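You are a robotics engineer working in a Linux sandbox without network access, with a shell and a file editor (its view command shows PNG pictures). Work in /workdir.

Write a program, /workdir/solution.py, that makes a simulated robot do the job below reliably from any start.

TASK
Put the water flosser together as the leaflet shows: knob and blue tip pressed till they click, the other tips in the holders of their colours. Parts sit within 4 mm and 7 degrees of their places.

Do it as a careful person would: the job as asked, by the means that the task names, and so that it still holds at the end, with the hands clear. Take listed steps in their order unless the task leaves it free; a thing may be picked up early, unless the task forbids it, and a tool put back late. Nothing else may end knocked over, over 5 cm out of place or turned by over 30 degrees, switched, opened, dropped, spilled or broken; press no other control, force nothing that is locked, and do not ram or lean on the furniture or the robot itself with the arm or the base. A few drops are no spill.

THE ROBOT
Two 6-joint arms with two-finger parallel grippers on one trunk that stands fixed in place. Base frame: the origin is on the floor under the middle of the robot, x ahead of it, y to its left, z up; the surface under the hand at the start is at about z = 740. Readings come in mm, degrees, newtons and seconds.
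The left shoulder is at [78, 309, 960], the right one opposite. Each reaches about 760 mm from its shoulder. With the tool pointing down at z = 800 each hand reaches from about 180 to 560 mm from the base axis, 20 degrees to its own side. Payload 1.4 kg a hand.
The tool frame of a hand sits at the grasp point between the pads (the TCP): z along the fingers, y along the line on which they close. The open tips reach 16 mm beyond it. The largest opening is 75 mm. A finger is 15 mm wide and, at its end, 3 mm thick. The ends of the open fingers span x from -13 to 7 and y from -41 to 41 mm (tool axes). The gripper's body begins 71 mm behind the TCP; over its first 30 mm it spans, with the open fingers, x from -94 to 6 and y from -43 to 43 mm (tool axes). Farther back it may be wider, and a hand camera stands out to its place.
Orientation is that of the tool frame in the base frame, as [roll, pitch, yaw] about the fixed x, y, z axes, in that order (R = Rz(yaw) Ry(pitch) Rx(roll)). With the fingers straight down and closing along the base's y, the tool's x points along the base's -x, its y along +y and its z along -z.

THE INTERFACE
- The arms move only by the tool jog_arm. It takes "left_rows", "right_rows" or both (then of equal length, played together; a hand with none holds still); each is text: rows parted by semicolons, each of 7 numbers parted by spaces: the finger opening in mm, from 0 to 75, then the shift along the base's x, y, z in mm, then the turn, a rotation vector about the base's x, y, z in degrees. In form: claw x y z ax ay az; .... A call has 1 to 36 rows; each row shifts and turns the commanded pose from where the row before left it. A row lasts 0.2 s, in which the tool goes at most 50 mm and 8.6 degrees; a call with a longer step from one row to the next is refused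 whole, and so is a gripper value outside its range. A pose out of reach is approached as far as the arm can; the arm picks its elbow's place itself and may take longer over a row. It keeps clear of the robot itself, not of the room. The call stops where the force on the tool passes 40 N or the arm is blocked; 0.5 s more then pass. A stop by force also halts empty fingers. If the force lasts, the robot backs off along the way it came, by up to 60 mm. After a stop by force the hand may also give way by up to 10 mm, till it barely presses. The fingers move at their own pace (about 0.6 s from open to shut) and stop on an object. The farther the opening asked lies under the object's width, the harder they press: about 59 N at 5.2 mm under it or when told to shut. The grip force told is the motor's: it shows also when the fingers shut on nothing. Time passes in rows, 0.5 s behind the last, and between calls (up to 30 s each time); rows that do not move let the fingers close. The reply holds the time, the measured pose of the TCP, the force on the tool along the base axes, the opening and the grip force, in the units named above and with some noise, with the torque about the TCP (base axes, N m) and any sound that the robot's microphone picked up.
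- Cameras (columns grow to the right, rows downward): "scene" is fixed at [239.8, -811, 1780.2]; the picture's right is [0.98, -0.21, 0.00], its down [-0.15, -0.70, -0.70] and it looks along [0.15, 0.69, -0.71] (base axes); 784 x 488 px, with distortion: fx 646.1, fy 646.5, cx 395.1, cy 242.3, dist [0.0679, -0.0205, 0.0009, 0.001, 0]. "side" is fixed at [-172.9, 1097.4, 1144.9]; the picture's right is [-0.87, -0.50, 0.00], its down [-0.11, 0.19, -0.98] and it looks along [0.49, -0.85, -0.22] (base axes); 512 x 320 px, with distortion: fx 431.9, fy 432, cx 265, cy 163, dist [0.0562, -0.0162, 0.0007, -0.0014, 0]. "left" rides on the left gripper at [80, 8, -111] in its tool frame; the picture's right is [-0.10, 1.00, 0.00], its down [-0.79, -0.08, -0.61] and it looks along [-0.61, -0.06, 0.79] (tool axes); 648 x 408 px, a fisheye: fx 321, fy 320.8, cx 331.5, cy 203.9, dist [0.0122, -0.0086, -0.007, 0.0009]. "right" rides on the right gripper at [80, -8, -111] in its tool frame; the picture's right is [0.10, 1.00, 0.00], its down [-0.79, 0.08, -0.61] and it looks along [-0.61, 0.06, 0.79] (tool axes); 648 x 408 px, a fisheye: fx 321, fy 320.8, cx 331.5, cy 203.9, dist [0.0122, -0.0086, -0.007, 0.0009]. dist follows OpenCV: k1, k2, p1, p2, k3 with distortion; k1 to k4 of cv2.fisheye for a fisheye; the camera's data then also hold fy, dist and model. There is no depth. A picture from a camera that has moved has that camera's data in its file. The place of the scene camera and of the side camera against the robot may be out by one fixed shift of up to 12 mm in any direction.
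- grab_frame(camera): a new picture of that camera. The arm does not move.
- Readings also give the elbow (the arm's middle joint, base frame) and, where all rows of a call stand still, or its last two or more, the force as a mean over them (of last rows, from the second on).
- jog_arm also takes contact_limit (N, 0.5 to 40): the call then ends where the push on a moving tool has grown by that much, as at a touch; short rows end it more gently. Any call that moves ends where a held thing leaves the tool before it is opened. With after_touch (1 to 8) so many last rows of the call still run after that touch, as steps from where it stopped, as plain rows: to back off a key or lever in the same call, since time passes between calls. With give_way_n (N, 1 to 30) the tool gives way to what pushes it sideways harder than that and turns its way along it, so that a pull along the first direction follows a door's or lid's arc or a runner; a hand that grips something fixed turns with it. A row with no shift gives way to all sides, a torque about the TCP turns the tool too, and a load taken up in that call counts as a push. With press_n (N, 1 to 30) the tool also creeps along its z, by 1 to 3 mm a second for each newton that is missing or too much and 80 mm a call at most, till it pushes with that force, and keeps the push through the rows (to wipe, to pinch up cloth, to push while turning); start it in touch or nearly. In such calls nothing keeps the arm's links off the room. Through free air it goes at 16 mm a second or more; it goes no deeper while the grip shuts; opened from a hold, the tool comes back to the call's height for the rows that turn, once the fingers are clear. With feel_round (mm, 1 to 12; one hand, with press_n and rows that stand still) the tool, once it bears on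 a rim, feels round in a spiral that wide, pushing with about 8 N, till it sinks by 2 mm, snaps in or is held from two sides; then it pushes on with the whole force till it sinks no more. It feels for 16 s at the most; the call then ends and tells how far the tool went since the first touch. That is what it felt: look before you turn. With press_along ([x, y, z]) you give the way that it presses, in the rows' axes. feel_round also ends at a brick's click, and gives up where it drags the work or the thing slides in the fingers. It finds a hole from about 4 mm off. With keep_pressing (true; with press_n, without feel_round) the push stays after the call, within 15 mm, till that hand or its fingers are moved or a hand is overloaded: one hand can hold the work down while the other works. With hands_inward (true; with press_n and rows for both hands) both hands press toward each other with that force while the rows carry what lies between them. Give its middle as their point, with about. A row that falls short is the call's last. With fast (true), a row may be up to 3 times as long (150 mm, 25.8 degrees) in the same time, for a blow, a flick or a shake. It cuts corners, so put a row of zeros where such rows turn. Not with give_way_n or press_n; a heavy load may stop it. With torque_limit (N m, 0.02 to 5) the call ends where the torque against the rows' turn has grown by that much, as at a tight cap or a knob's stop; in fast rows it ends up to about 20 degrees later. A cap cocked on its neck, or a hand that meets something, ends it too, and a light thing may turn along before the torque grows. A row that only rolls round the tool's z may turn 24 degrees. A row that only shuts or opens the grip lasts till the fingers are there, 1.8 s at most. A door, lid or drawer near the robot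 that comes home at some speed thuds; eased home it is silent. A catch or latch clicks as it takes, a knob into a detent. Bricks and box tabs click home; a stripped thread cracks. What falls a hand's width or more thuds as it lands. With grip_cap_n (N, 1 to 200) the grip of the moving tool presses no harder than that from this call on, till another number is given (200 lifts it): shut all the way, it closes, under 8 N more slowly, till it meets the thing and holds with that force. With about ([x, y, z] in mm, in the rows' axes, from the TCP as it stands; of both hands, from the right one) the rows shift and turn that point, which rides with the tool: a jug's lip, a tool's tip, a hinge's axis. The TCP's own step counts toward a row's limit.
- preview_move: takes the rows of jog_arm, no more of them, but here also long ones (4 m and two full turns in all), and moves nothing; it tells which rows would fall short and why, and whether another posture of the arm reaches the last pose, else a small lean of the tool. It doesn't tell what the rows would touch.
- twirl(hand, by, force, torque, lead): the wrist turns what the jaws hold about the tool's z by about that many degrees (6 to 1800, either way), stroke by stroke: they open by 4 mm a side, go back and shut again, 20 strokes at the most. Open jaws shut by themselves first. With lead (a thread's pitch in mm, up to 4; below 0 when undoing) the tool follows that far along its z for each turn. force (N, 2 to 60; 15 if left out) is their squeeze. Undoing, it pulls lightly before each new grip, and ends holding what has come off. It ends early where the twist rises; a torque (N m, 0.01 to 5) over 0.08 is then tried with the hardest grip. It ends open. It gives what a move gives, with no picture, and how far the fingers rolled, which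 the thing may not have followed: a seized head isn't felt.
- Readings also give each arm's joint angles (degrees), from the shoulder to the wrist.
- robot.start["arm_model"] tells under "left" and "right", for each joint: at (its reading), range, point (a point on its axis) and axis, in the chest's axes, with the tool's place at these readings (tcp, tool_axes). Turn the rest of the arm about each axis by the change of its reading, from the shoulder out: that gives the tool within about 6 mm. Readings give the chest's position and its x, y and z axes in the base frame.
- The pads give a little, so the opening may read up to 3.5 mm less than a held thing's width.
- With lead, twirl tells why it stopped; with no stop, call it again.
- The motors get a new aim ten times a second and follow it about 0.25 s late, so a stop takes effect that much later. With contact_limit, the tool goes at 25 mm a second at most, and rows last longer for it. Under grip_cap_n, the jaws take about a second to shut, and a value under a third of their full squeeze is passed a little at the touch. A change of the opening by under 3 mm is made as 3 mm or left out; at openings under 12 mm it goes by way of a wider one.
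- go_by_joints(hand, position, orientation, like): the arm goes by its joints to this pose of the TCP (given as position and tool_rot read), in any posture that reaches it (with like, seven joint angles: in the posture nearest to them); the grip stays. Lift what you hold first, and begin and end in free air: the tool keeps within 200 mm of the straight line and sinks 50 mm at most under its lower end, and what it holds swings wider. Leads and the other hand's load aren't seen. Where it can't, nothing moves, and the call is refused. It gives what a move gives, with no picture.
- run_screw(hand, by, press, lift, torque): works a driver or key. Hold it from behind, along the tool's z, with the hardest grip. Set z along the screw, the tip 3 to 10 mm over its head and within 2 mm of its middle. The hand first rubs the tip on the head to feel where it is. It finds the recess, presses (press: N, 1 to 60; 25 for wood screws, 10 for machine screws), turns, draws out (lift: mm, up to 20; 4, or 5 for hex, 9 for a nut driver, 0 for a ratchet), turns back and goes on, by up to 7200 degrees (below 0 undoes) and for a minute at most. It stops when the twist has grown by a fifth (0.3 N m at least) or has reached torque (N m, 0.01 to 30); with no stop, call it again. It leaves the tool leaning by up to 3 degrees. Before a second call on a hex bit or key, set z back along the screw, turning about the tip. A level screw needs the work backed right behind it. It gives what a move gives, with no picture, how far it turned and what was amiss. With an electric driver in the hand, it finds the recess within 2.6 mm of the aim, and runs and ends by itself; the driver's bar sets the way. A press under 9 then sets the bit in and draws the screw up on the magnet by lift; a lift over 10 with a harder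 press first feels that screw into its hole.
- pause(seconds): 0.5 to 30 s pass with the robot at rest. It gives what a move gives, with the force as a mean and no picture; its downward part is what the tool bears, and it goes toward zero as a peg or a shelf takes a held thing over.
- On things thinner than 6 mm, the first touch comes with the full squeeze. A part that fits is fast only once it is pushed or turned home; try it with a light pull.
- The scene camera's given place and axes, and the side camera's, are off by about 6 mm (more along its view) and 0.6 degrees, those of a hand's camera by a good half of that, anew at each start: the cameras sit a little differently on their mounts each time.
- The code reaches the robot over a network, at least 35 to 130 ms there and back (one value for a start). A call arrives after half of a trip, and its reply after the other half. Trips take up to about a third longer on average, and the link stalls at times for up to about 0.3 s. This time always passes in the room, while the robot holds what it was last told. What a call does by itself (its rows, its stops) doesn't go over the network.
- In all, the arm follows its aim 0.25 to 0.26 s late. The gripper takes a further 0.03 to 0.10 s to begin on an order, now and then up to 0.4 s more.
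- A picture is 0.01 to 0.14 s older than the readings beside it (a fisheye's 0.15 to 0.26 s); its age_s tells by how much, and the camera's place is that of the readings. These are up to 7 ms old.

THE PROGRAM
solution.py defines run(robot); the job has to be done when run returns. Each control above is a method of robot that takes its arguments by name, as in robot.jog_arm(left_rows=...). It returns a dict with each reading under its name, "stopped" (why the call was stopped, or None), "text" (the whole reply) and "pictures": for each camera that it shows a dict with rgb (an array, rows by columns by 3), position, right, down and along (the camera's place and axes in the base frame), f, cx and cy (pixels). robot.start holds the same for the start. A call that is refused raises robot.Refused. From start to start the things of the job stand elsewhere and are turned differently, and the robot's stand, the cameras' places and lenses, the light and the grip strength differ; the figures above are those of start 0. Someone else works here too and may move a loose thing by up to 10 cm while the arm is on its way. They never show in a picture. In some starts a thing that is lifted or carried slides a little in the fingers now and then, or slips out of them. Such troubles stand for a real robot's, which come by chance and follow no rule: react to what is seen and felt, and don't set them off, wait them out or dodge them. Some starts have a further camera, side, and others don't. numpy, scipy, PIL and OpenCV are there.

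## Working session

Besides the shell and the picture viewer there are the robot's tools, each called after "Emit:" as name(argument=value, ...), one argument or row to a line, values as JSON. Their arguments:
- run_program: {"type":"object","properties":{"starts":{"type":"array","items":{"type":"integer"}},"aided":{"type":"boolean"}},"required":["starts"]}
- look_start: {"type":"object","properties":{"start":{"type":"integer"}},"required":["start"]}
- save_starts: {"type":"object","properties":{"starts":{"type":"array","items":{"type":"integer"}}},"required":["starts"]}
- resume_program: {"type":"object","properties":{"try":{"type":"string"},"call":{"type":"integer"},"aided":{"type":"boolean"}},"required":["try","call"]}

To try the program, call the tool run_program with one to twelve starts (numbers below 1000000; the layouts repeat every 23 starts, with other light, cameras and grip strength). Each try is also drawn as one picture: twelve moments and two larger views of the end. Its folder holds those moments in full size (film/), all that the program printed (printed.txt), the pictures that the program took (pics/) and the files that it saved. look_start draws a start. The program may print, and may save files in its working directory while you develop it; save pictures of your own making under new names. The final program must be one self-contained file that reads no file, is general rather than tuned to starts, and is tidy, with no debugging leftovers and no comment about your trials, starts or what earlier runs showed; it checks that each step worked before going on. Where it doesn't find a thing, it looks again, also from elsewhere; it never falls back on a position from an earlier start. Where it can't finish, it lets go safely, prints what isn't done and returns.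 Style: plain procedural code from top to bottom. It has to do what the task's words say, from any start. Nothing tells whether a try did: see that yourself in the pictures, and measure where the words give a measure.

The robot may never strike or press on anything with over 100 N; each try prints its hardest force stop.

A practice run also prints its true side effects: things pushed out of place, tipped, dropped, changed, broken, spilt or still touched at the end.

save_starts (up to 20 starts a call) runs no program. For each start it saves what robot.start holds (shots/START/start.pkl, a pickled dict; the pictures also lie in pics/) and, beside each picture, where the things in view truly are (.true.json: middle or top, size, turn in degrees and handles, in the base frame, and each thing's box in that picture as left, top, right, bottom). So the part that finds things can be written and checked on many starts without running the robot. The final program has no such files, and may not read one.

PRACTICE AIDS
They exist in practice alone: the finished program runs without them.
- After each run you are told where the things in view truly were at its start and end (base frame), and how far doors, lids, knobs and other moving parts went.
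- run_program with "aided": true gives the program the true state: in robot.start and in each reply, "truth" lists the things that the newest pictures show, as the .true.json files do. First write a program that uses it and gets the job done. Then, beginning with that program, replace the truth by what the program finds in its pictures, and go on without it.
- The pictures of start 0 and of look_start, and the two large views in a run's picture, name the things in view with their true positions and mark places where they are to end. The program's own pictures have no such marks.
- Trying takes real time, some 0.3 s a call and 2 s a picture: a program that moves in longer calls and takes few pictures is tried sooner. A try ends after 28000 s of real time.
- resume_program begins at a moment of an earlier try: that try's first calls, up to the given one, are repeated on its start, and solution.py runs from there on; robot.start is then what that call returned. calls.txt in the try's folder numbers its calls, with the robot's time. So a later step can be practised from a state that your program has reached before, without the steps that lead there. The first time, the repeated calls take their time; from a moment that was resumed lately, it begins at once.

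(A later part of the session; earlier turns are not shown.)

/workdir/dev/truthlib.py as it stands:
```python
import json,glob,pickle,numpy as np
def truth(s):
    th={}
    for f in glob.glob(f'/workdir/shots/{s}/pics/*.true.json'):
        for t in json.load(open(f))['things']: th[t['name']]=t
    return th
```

View /tmp/a.png

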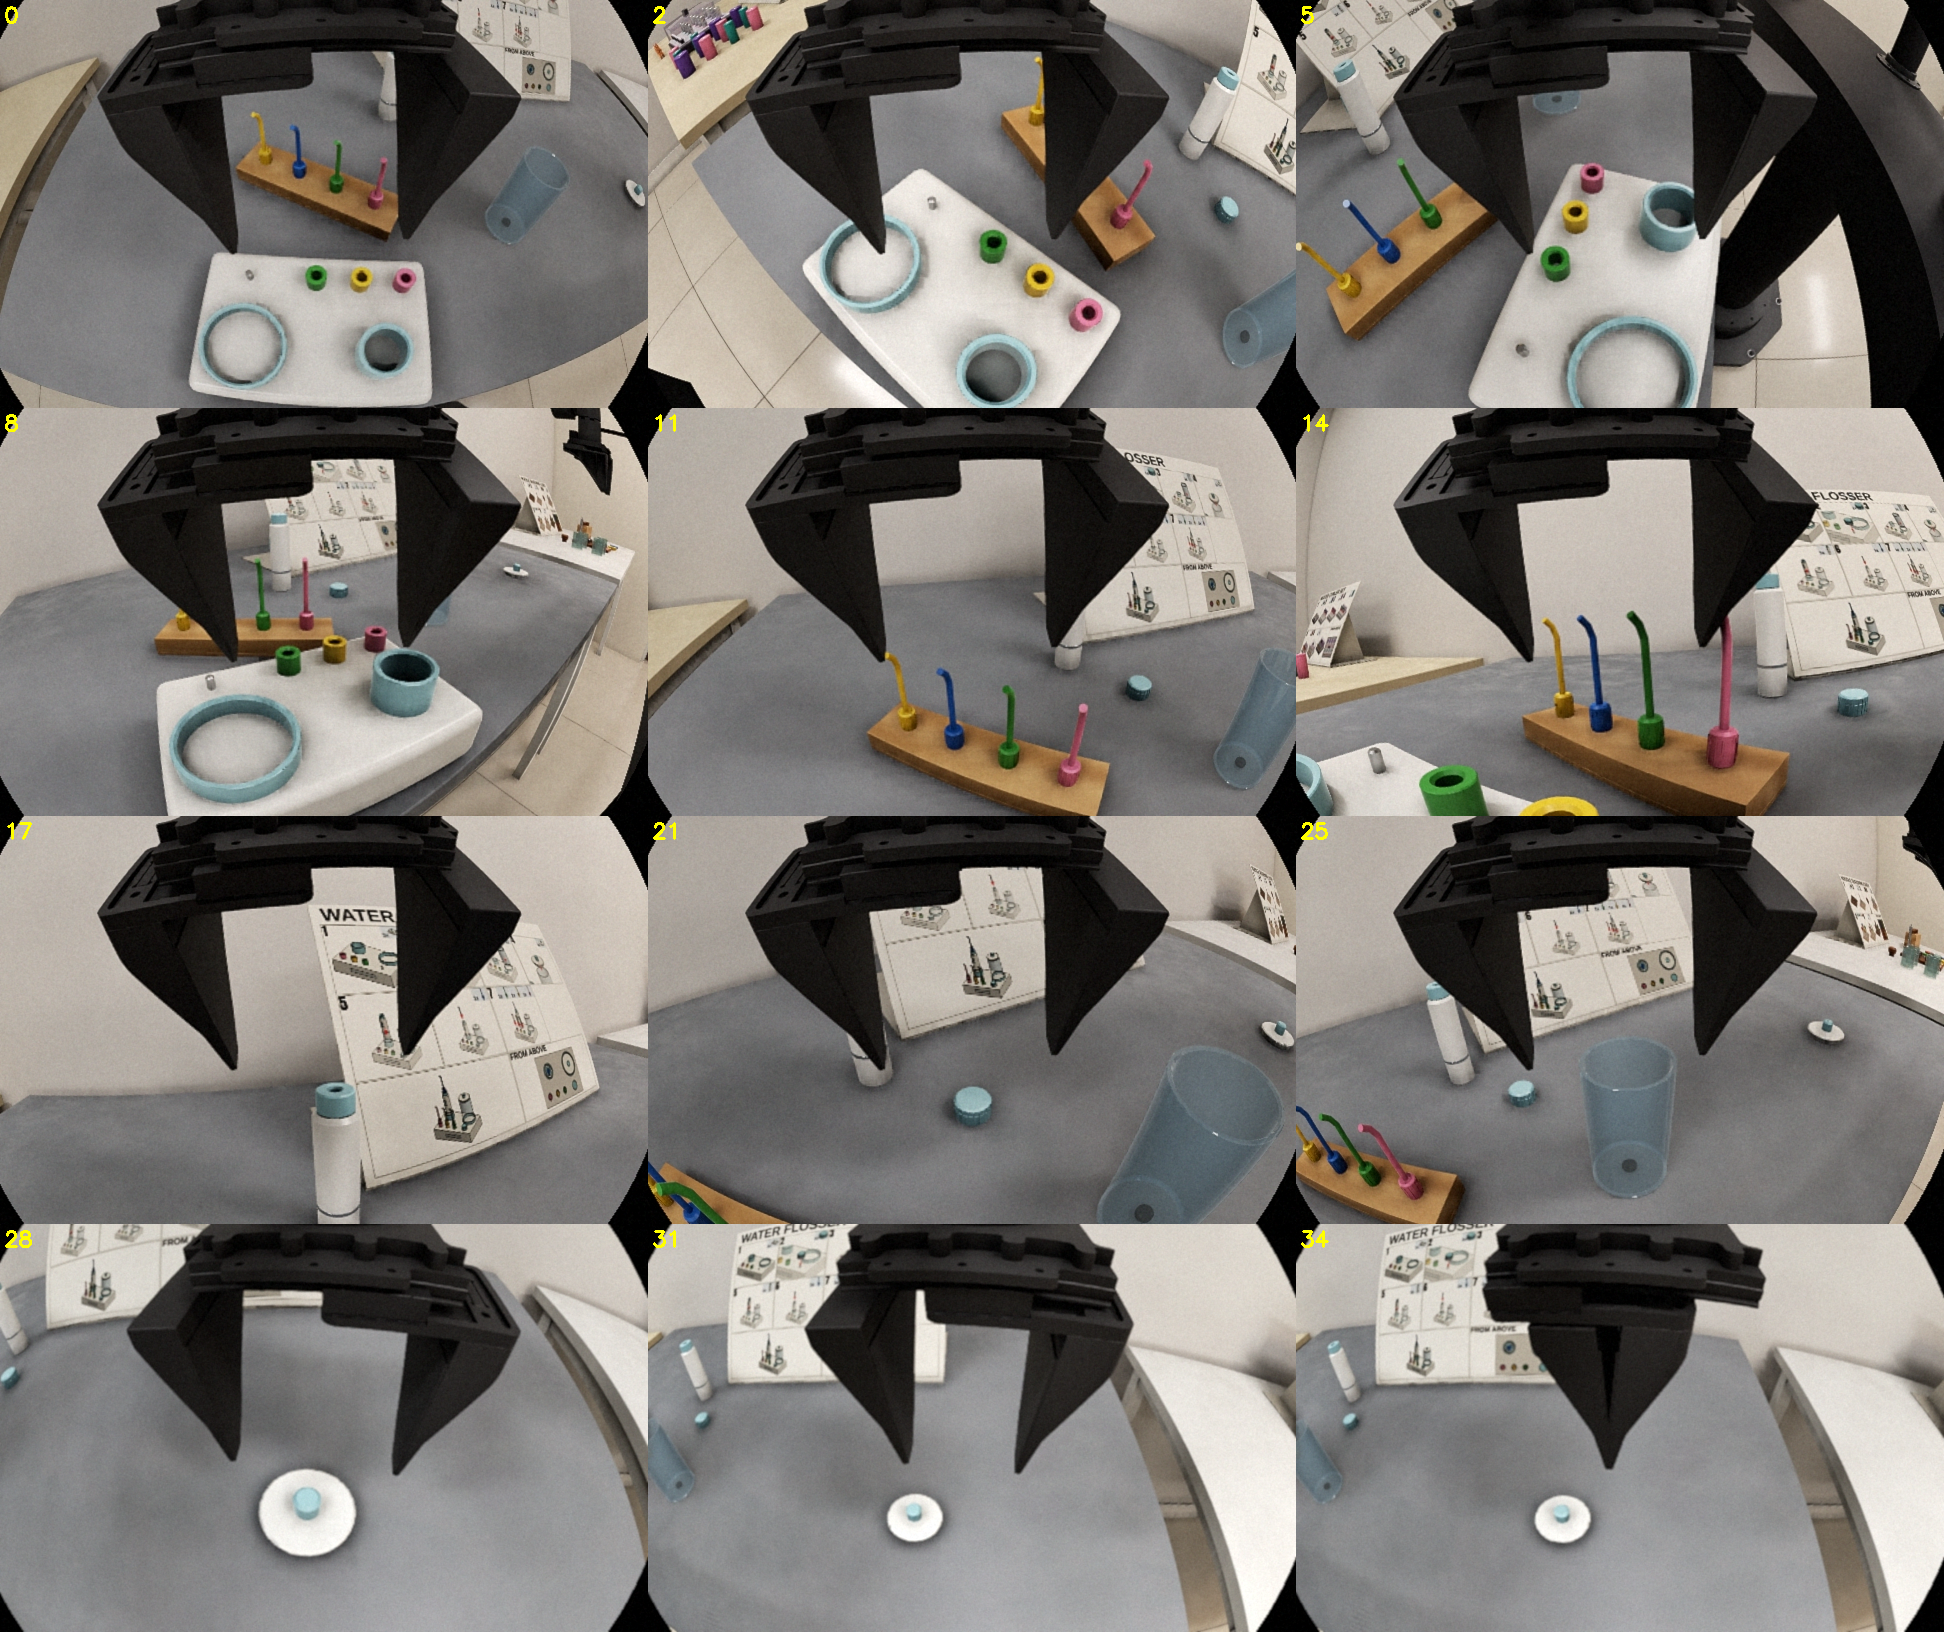

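View /tmp/b.png

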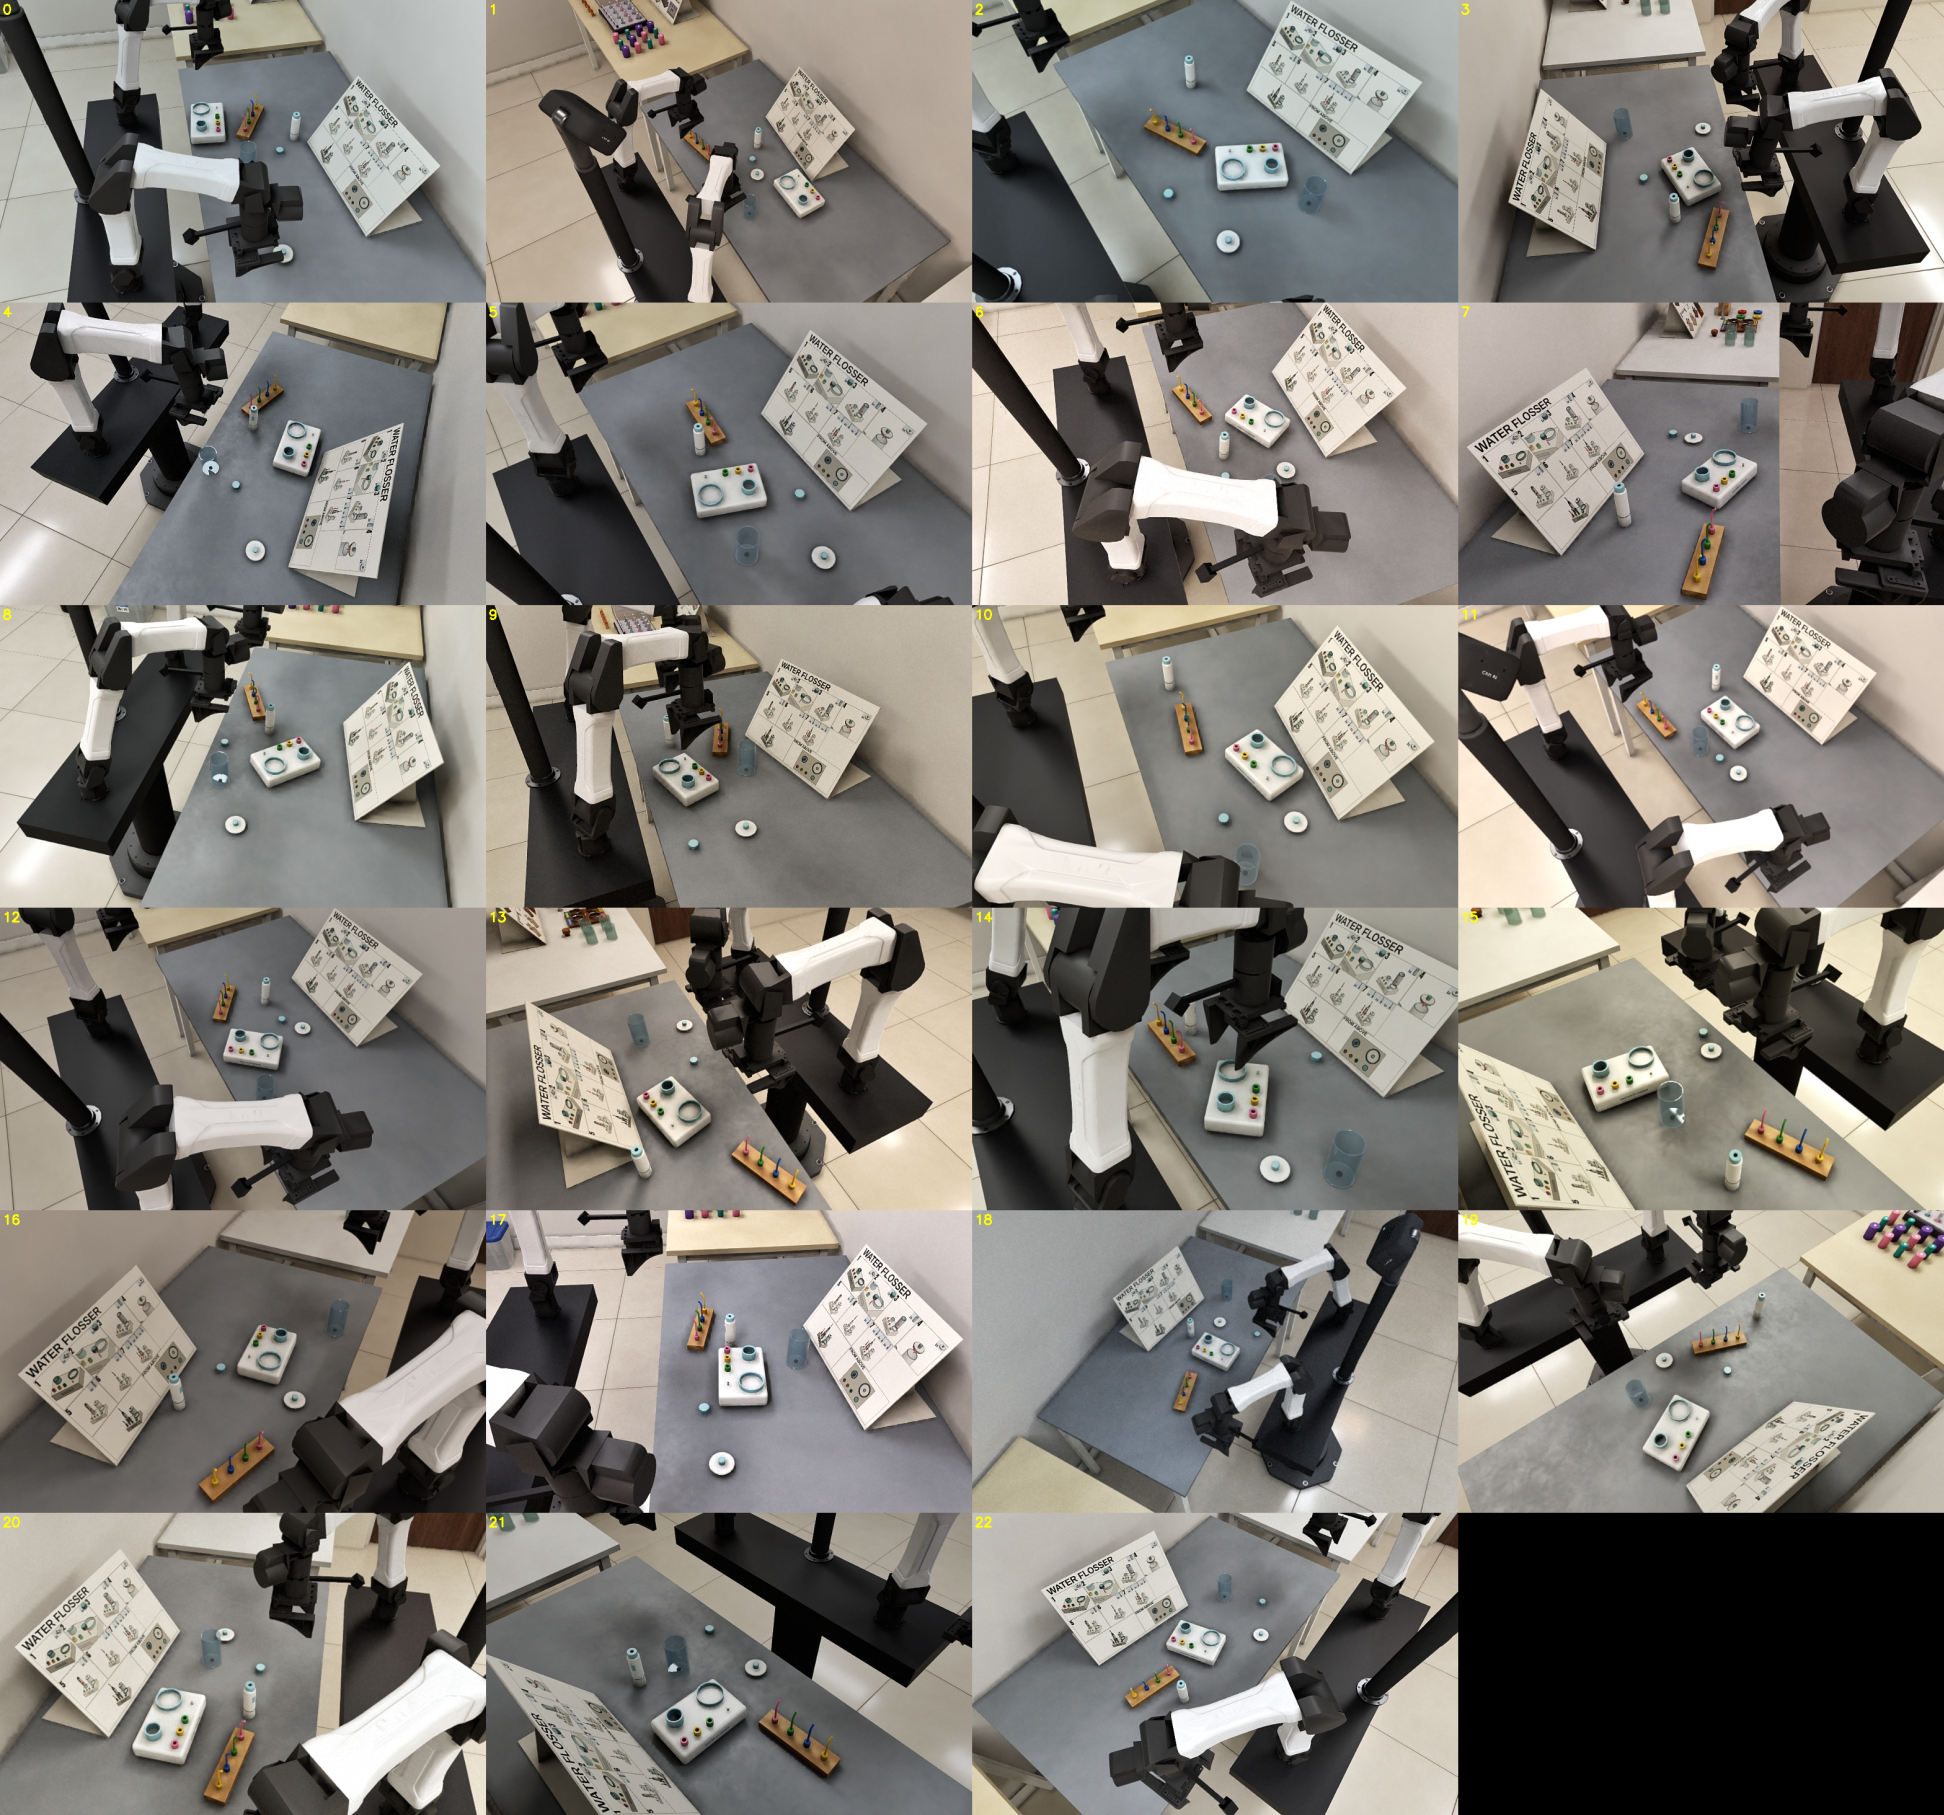

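```bash
cd /workdir/dev; cat > /tmp/v.py <<'E'
import sys; sys.path.insert(0,'/workdir/dev')
from truthlib import *
for s in range(23):
    t=truth(s); l=t.get('leaflet')
    print(s, l and (l['centre'],l['size'],l['yaw'],l['tilt']))
L=pickle.load(open('/workdir/runs/006_start0/log.pkl','rb'))
print(L[3][1]['text']); print(L[3][2]['text'][:600]); p=L[3][2]['pictures']['left']; print({k:v for k,v in p.items() if k!='rgb'})
print([t for t in L[17][2]['truth'] if t['name']=='leaflet'])
E
python /tmp/v.py; cat e3.py; cat ../runs/007_start0/printed.txt | head -80
```

```text
0 None
1 None
2 None
3 None
4 None
5 None
6 None
7 None
8 None
9 None
10 None
11 None
12 None
13 ([701.0, -32.0, 873.0], [420.0, 193.0, 265.0], -91.0, 0)
14 None
15 None
16 None
17 None
18 None
19 None
20 None
21 None
22 None
time_s: 11.3
left_position: [344.7, 335.2, 856.9]
left_tool_rot: [179.2, -1.0, -101.3]
left_force: [3.8, 0.4, 0.2]
left_mean force: [4.97, 1.08, -0.42]
left_wrist_torque: [-0.02, 0.06, -0.08]
left_grip_width: 75.0
left_grip_force: 0.1
left_joint angles: [-15.2, 14.4, 0.0, 117.5, 49.2, 89.5, 63.5]
left_elbow: [143.0, 322.0, 1216.1]
right_position: [314.0, -352.2, 970.1]
right_tool_rot: [-179.9, -1.1, 179.4]
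right_force: [-0.2, 1.1, -0.3]
right_mean force: [-0.17, -0.04, -0.27]
right_wrist_torque: [0.01, 0.01, -0.01]
right_grip_width: 75.0
right_grip_force: 0.0
right_joint angles: [-9.9, 7.7, 0.0, 98.8, 74.5, 90.3, -9.3]
right_elbow: [114.2, -309.0, 1222.2]
chest position: [0.1, -0.0, 960.3]
chest axes: [[1.0, 0.0, 0.0], [0.0, 1.0, 0.0], [0.0, 0.0, 1.0]]
taken
{'position': array([322.5, 260. , 969. ]), 'right': array([-0.9567,  0.2909,  0.0107]), 'down': array([0.2393, 0.7651, 0.5978]), 'along': array([ 0.1658,  0.5745, -0.8015]), 'f': 321.0, 'cx': 331.5, 'cy': 203.9, 'fy': 320.8, 'dist': array([ 0.0122, -0.0086, -0.007 ,  0.0009]), 'model': 'fisheye', 'age_s': 0.184}
[{'name': 'leaflet', 'centre': [799.0, -22.0, 873.0], 'size': [420.0, 193.0, 265.0], 'yaw': -84.0, 'tilt': 0, 'foot_top_z': [740.0, 1005.0]}]
def run(robot):
    r=robot.start
    cmd={h:pose(r,h) for h in ('left','right')}
    def go(h,p,R,claw=75,opt={},**k):
        nonlocal r
        p=np.array(p,float)
        rows=rows_for(h,*cmd[h],p,R,claw,**k)
        for i in range(0,len(rows),36): r=robot.jog_arm(**{h+'_rows':txt(rows[i:i+36])},**opt)
        cmd[h]=(p,R)
        if r['stopped']: print(r['stopped'])
    def show(h,tag=''):
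        np.set_printoptions(precision=1)
        print(tag,'p',r[h+'_position'],'dq',ik(h,*cmd[h])-joints(r,h),'F',r[h+'_force'],r[h+'_wrist_torque'],r[h+'_grip_width'],r[h+'_grip_force'])
    h='left'; R=grip_rot(-20,10)
    go(h,[309,289,880],R); go(h,[309,289,800],R); show(h); robot.grab_frame(camera='left')
    go(h,[309,289,800],R,0); show(h,'grip'); x=robot.grab_frame(camera='left');print(x['truth'][0])
    for k in range(1,4):
        go(h,[309+10*k,289+45*k,800],grip_rot(-20+15*k,10),0,step=10,turn=3); show(h,'drag'); x=robot.grab_frame(camera='left');print(x['truth'][0])
    R=cmd[h][1]
    go(h,[339,424,850],R,0,step=10); show(h,'lift'); x=robot.grab_frame(camera='left');print(x['truth'][0]);robot.grab_frame(camera='side')
    go(h,[339,424,800],R,0,step=10); show(h,'down')
    go(h,[339,424,800],R,75); go(h,[339,424,900],R,75)
    h='right'; FR=[]
    for p,t in (([420,-400,770],0),([560,-400,770],35)):
        R=grip_rot(-10,t); p=np.array(p,float)
        go(h,p+[0,0,80],R,0); go(h,p,R,0)
        for k in range(9):
            go(h,p-[0,0,6*k],R,0); show(h,'press'); FR.append((ik(h,*cmd[h]),joints(r,h),r[h+'_force'],r[h+'_wrist_torque']))
        go(h,p+[0,0,80],R,0)
    pickle.dump(FR,open('fr.pkl','wb'))
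 p [311.0, 298.9, 808.0] dq [-0.3  1.1  1.  -2.  -2.8  0.8] F [0.5, 4.7, 1.2] [0.0, -0.01, 0.03] 75.0 0.1
grip p [323.5, 301.6, 806.9] dq [-1.1  0.9  0.8  1.3 -2.7  0.8] F [1.4, 6.3, 4.6] [-0.26, 0.0, 0.01] 39.8 55.7
{'name': 'flosser base', 'centre': [353.0, 353.0, 774.0], 'size': [190.0, 125.0, 68.0], 'yaw': 84.0, 'tilt': 0, 'foot_top_z': [740.0, 808.0]}
drag p [328.9, 324.8, 805.0] dq [ 1.6  1.6 -0.5  1.9  1.6  2.1] F [-2.7, -5.3, 3.8] [0.62, -0.09, -0.28] 39.6 54.2
{'name': 'flosser base', 'centre': [352.0, 375.0, 774.0], 'size': [190.0, 125.0, 68.0], 'yaw': 93.0, 'tilt': 0, 'foot_top_z': [740.0, 808.0]}
drag p [341.4, 371.3, 804.5] dq [ 1.5  1.1 -0.3  2.2  1.7  1.9] F [-1.8, -4.9, 1.8] [0.66, 0.04, -0.37] 39.6 54.3
{'name': 'flosser base', 'centre': [349.0, 424.0, 774.0], 'size': [190.0, 125.0, 68.0], 'yaw': 109.0, 'tilt': 0, 'foot_top_z': [740.0, 808.0]}
drag p [350.1, 418.4, 804.4] dq [ 1.4  1.3 -0.5  2.   1.2  1.8] F [-0.8, -4.7, 1.5] [0.48, 0.13, -0.3] 39.6 53.8
{'name': 'flosser base', 'centre': [342.0, 469.0, 774.0], 'size': [190.0, 125.0, 68.0], 'yaw': 125.0, 'tilt': 0, 'foot_top_z': [740.0, 808.0]}
lift p [328.5, 411.7, 825.7] dq [ 0.7 -3.1 -2.5  2.   1.3  0.3] F [0.4, -0.1, -11.1] [-0.33, -0.18, -0.1] 39.2 51.9
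{'name': 'flosser base', 'centre': [317.0, 459.0, 792.0], 'size': [190.0, 125.0, 68.0], 'yaw': 127.0, 'tilt': 5, 'foot_top_z': [752.0, 832.0]}
down p [339.0, 420.3, 805.8] dq [ 0.6  0.9  0.4 -1.5  0.1  0.1] F [-0.6, -1.6, 1.3] [0.29, 0.02, -0.01] 39.2 51.7
press p [425.8, -398.9, 778.7] dq [-0.5  0.9  0.8 -0.7  0.3 -0.5] F [0.6, 0.6, 1.1] [0.03, 0.07, 0.06] 0.0 44.7
press p [426.4, -399.2, 775.3] dq [-0.5  1.4  0.7 -0.8  0.3 -0.5] F [0.2, -0.5, 2.2] [-0.02, 0.03, 0.08] 0.0 44.8
press p [426.6, -399.4, 768.5] dq [-0.5  1.2  0.8 -0.9  0.3 -0.5] F [0.6, -0.5, 2.7] [-0.04, 0.05, 0.02] 0.0 45.6
press p [427.1, -399.7, 762.5] dq [-0.5  1.1  0.9 -0.8  0.3 -0.5] F [0.7, 0.8, 2.5] [-0.01, 0.03, 0.04] 0.0 45.5
press p [426.6, -399.5, 756.8] dq [-0.4  1.3  0.8 -0.9  0.3 -0.5] F [0.2, -0.5, 2.0] [0.01, 0.08, 0.03] 0.0 45.4
press p [427.4, -399.9, 755.6] dq [-0.4  1.9  0.9 -1.5  0.3 -0.5] F [-1.1, 1.7, 5.7] [0.04, 0.1, 0.05] 0.0 45.3
press p [427.4, -399.9, 755.4] dq [-0.4  2.7  1.  -2.4  0.3 -0.5] F [-2.0, 1.3, 9.1] [-0.02, 0.04, 0.06] 0.0 45.6
press p [427.3, -399.9, 755.1] dq [-0.4  3.5  1.  -3.2  0.3 -0.5] F [-2.7, 1.2, 11.9] [-0.03, 0.09, 0.07] 0.0 45.7
press p [427.2, -399.9, 754.7] dq [-0.4  4.3  1.1 -4.1  0.3 -0.5] F [-3.9, 2.4, 15.3] [0.0, 0.07, 0.05] 0.0 45.3
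press p [562.0, -406.8, 779.7] dq [ 0.4  0.9  0.9 -1.3  0.6 -0.6] F [0.6, -1.9, 1.8] [-0.03, 0.04, -0.01] 0.0 45.5
press p [565.1, -407.2, 780.4] dq [ 0.4  1.6  1.  -1.3  0.6 -0.6] F [0.0, -0.4, 2.2] [-0.03, 0.05, 0.03] 0.0 44.9
press p [564.5, -407.1, 773.0] dq [ 0.4  1.4  1.1 -1.6  0.6 -0.6] F [0.5, -0.7, 2.2] [-0.05, 0.11, 0.05] 0.0 45.1
press p [565.4, -407.1, 767.1] dq [ 0.4  1.4  1.2 -1.5  0.6 -0.6] F [-0.3, 0.1, 2.4] [-0.04, 0.06, -0.03] 0.0 45.4
press p [565.6, -407.1, 761.7] dq [ 0.4  1.4  1.2 -1.6  0.6 -0.6] F [1.2, -1.1, 2.3] [-0.06, 0.04, 0.03] 0.0 46.3
press p [565.2, -406.9, 753.8] dq [ 0.4  1.2  1.3 -1.6  0.6 -0.6] F [0.3, -1.1, 2.4] [-0.05, 0.09, 0.0] 0.0 45.7
press p [566.8, -407.4, 751.7] dq [ 0.4  1.7  1.2 -1.6  0.6 -0.6] F [-0.9, -1.0, 4.0] [0.01, 0.08, 0.01] 0.0 45.3
press p [566.8, -407.3, 751.4] dq [ 0.4  2.6  1.1 -2.4  0.6 -0.6] F [-2.8, -0.4, 7.4] [0.0, 0.04, 0.04] 0.0 44.9
press p [567.0, -407.4, 751.2] dq [ 0.4  3.4  1.1 -3.2  0.6 -0.6] F [-5.7, -0.1, 10.4] [0.04, 0.09, 0.05] 0.0 45.9
```

```bash
cd /workdir/dev; cat e2.py; head -120 ../runs/005_start13/printed.txt
```

```text
LOG=[];FR=[]
def run(robot):
    r=robot.start
    cmd={h:pose(r,h) for h in ('left','right')}
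    def go(h,p,R,claw=75,**k):
        nonlocal r
        p=np.array(p,float)
        if ik(h,p+[8,0,0],R) is None: print('unreach',p); return False
        rows=rows_for(h,*cmd[h],p,R,claw,**k)
        for i in range(0,len(rows),36): r=robot.jog_arm(**{h+'_rows':txt(rows[i:i+36])})
        cmd[h]=(p,R)
        if r['stopped']: print(r['stopped'])
        return True
    def shot(c):
        r2=robot.pause(seconds=0.5)
        x=robot.grab_frame(camera=c); LOG.append((c,r2,x,cmd.get(c)))
    def view(h,at,az,tilt,back,claw=75,side=35):
        R=grip_rot(az,tilt); p=np.array(at)-back*R[:,2]-side*R[:,0]*0
        if go(h,p,R,claw): shot(h)
    B=[345,338,790]
    for az,t,b in ((0,0,130),(0,0,70),(40,0,70),(80,0,70),(-40,0,70),(-80,0,70),(0,25,70),(30,30,80),(-30,30,80),(0,40,100),(0,-15,80)):
        view('left',B,az,t,b)
    go('left',[400,330,920],grip_rot(0,20))
    for az,t,b in ((0,30,90),(-30,30,70),(-30,55,70),(20,55,70),(50,45,70),(-30,15,90)):
        view('left',[502,324,810],az,t,b)
    go('left',[520,260,940],grip_rot(0,30))
    for az,t,b in ((-10,45,70),(-10,60,60),(20,50,70),(-40,50,70)):
        view('left',[641,210,850],az,t,b)
    go('left',[520,200,940],grip_rot(-20,30))
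    for az,t,b in ((-20,25,100),(-20,25,40),(-20,45,40)):
        view('left',[570,151,755],az,t,b)
    go('left',[480,160,940],grip_rot(-20,20))
    for az,t,b in ((-25,0,90),(-25,30,80),(-25,50,80)):
        view('left',[441,100,830],az,t,b)
    go('left',[330,350,950],grip_rot(0,0))
    for az,t,b in ((0,0,100),(0,0,40),(0,30,40),(0,50,50)):
        view('right',[470,-248,765],az,t,b)
    go('right',[400,-300,950],grip_rot(0,10))
    for w in (50,30,15,0):
        go('right',[400,-300,950],grip_rot(0,10),w); shot('right')
    shot('scene')
    pickle.dump(LOG,open('log.pkl','wb'))
    h='right'
    for p,t in (([450,-250,900],10),([620,-200,900],40)):
        go(h,p,grip_rot(10,t))
        q0=ik(h,*cmd[h])
        for d in list(np.arange(0,3.1,.3))+list(np.arange(2.7,-3.1,-.3))+list(np.arange(-2.7,0.1,.3)):
            go(h,*fk(h,q0+d*np.array([1,1,-1,1.5,1.5,1.5])))
            FR.append((ik(h,*cmd[h]),ik(h,*pose(r,h)),joints(r,h),r[h+'_force'],r[h+'_wrist_torque']))
    pickle.dump(FR,open('fr.pkl','wb'))
dict_keys(['stopped', 'text', 'time_s', 'left_position', 'left_tool_rot', 'left_force', 'left_wrist_torque', 'left_grip_width', 'left_grip_force', 'left_joint angles', 'left_elbow', 'right_position', 'right_tool_rot', 'right_force', 'right_wrist_torque', 'right_grip_width', 'right_grip_force', 'right_joint angles', 'right_elbow', 'chest position', 'chest axes', 'truth', 'pictures', 'arm_model'])
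right cmd [ 560. -150. 1000.] err [ -3.8   4.3 -12.7] [0.7 2.9 0.2] q [ 21.1  21.5  89.5  19.8 -15.7 -14.1] fk [-0.  -0.  -0.7] F [6.4, 3.3, 1.4] 2.8 None [] 1.50
time_s: 2.8
left_position: [296.6, 264.1, 997.5]
left_tool_rot: [179.7, 0.3, 179.8]
left_force: [-0.4, 0.1, 0.2]
left_wrist_torque: [0.02, -0.02, 0.01]
left_grip_width: 74.9
left_grip_force: 0.1
left_joint angles: [7.5, 2.1, 0.0, 98.4, 79.2, 90.3, 7.3]
left_elbow: [89.9, 296.0, 1224.1]
right_position: [556.2, -145.7, 987.3]
right_tool_rot: [178.8, 51.1, 179.2]
right_force: [6.4, 3.3, 1.4]
right_wrist_torque: [0.1, 0.11, 0.02]
right_grip_width: 74.9
right_grip_force: 0.0
right_joint angles: [21.1, 21.5, 0.0, 89.5, 19.8, 105.7, 14.1]
right_elbow: [169.0, -257.9, 1205.9]
right joints allow a turn about the tool's z of: [100.0, -130.0]
chest position: [-0.1, -0.0, 960.1]
chest axes: [[1.0, 0.0, 0.0], [0.0, 1.0, 0.0], [0.0, 0.0, 1.0]]
right cmd [ 675.1 -170.  1026.7] err [ 0.   2.6 11.6] [ 0.7 -2.  -0.8] q [ 14.8  48.2  38.4  38.3 -12.5  -9.5] fk [-0.5 -0.1  0.3] F [-9.6, -2.3, -3.3] 4.9 None [] 1.15
shot ['stopped', 'text', 'taken', 'truth', 'pictures'] None 0.76
right cmd [ 635.1  -70.  1026.7] err [-0.6  1.9  7. ] [ 0.7 -0.9  1.9] q [ 26.1  48.   38.8  40.6 -19.3 -15. ] fk [0.  0.3 0.2] F [-7.2, -3.3, -3.4] 6.3 None [] 0.68
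shot ['stopped', 'text', 'taken', 'truth', 'pictures'] None 0.88
right cmd [671.8 -70.  960.5] err [-12.1  -0.7  -5.5] [-0.9  2.1  0.1] q [ 25.   57.1  38.2  35.7 -19.9 -15.3] fk [-0.2 -0.2 -0.3] F [-10.1, -5.7, -2.6] 7.5 None [] 0.72
shot ['stopped', 'text', 'taken', 'truth', 'pictures'] None 0.75
right cmd [658.9 -70.  881. ] err [ -6.2  -2.2 -19.2] [-1.3  3.   0.1] q [ 25.1  56.9  59.3  15.7 -19.9 -15.4] fk [ 0.4 -0.4 -0.1] F [8.3, 5.2, 0.7] 8.9 None [] 0.81
shot ['stopped', 'text', 'taken', 'truth', 'pictures'] None 0.73
right cmd [ 658.9 -140.   881. ] err [ -4.3  -1.1 -18.1] [-0.3  2.3 -1.2] q [ 18.3  49.9  72.8   7.2 -15.4 -12.1] fk [-0.1  0.6  0.4] F [8.0, 2.9, -0.2] 10.1 None [] 0.92
shot ['stopped', 'text', 'taken', 'truth', 'pictures'] None 0.69
right cmd [ 560. -150. 1000.] err [10.1  0.   2.2] [ 0.5 -1.3  0.6] q [ 20.4  21.   89.4  15.8 -15.9 -11.9] fk [-0.1  0.4  0.7] F [5.6, 1.3, 1.8] 11.9 None [] 0.98
right cmd [ 300. -350.  970.] err [ 8.9 -2.7 -2.6] [-1.4 -1.1 -0.9] q [ -9.6   4.4 102.7  71.6  -1.2   8.8] fk [-0.2  0.3  0. ] F [4.8, 0.4, 1.0] 14.7 None [] 1.79
left cmd [ 560.  150. 1000.] err [-11.4   6.   -6.7] [ 0.6  2.7 -1. ] q [-20.4  18.9  91.8  19.7  15.5  12. ] fk [ 0.2  0.2 -0.2] F [-5.4, 2.9, -1.3] 17.2 None [] 1.36
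left cmd [ 655.1  110.  1026.7] err [ 2.7  3.5 12. ] [-0.7 -1.9 -0.6] q [-20.8  48.6  37.3  39.8  16.2  12.2] fk [-0.3 -0.4  0.4] F [-9.1, 4.6, -4.0] 19.4 None [] 1.50
shot ['stopped', 'text', 'taken', 'truth', 'pictures'] None 0.86
left cmd [ 605.1   20.  1026.7] err [ 1.3 -3.9  8.9] [-1.  -1.2 -1.8] q [-32.6  49.1  36.1  43.5  24.4  19.5] fk [0.2 0.  0.4] F [-1.0, 1.1, -0.6] 21.0 None [] 0.81
shot ['stopped', 'text', 'taken', 'truth', 'pictures'] None 0.72
left cmd [641.8  20.  960.5] err [-8.4  3.  -0.1] [0.9 1.5 0.5] q [-30.9  57.5  36.1  38.6  24.9  19.7] fk [-0.1 -0.2 -0. ] F [-7.6, 4.9, -2.9] 22.2 None [] 0.65
shot ['stopped', 'text', 'taken', 'truth', 'pictures'] None 0.78
left cmd [686.8 110.  960.5] err [-5.1  1.8 -2.3] [0.2 0.7 1.2] q [-20.4  57.1  38.4  33.3  17.3  13.1] fk [-0.3 -0.3  0.3] F [0.3, -0.3, -1.0] 23.6 None [] 0.73
shot ['stopped', 'text', 'taken', 'truth', 'pictures'] None 0.95
left cmd [668.6  70.  894.2] err [-4.9 -1.8 -0.5] [ 0.7  1.9 -1.5] q [-24.8  57.5  51.6  21.4  18.6  14.3] fk [-0.4  0.1 -0.5] F [2.5, -2.0, 0.0] 24.8 None [] 0.67
shot ['stopped', 'text', 'taken', 'truth', 'pictures'] None 0.76
taken
```

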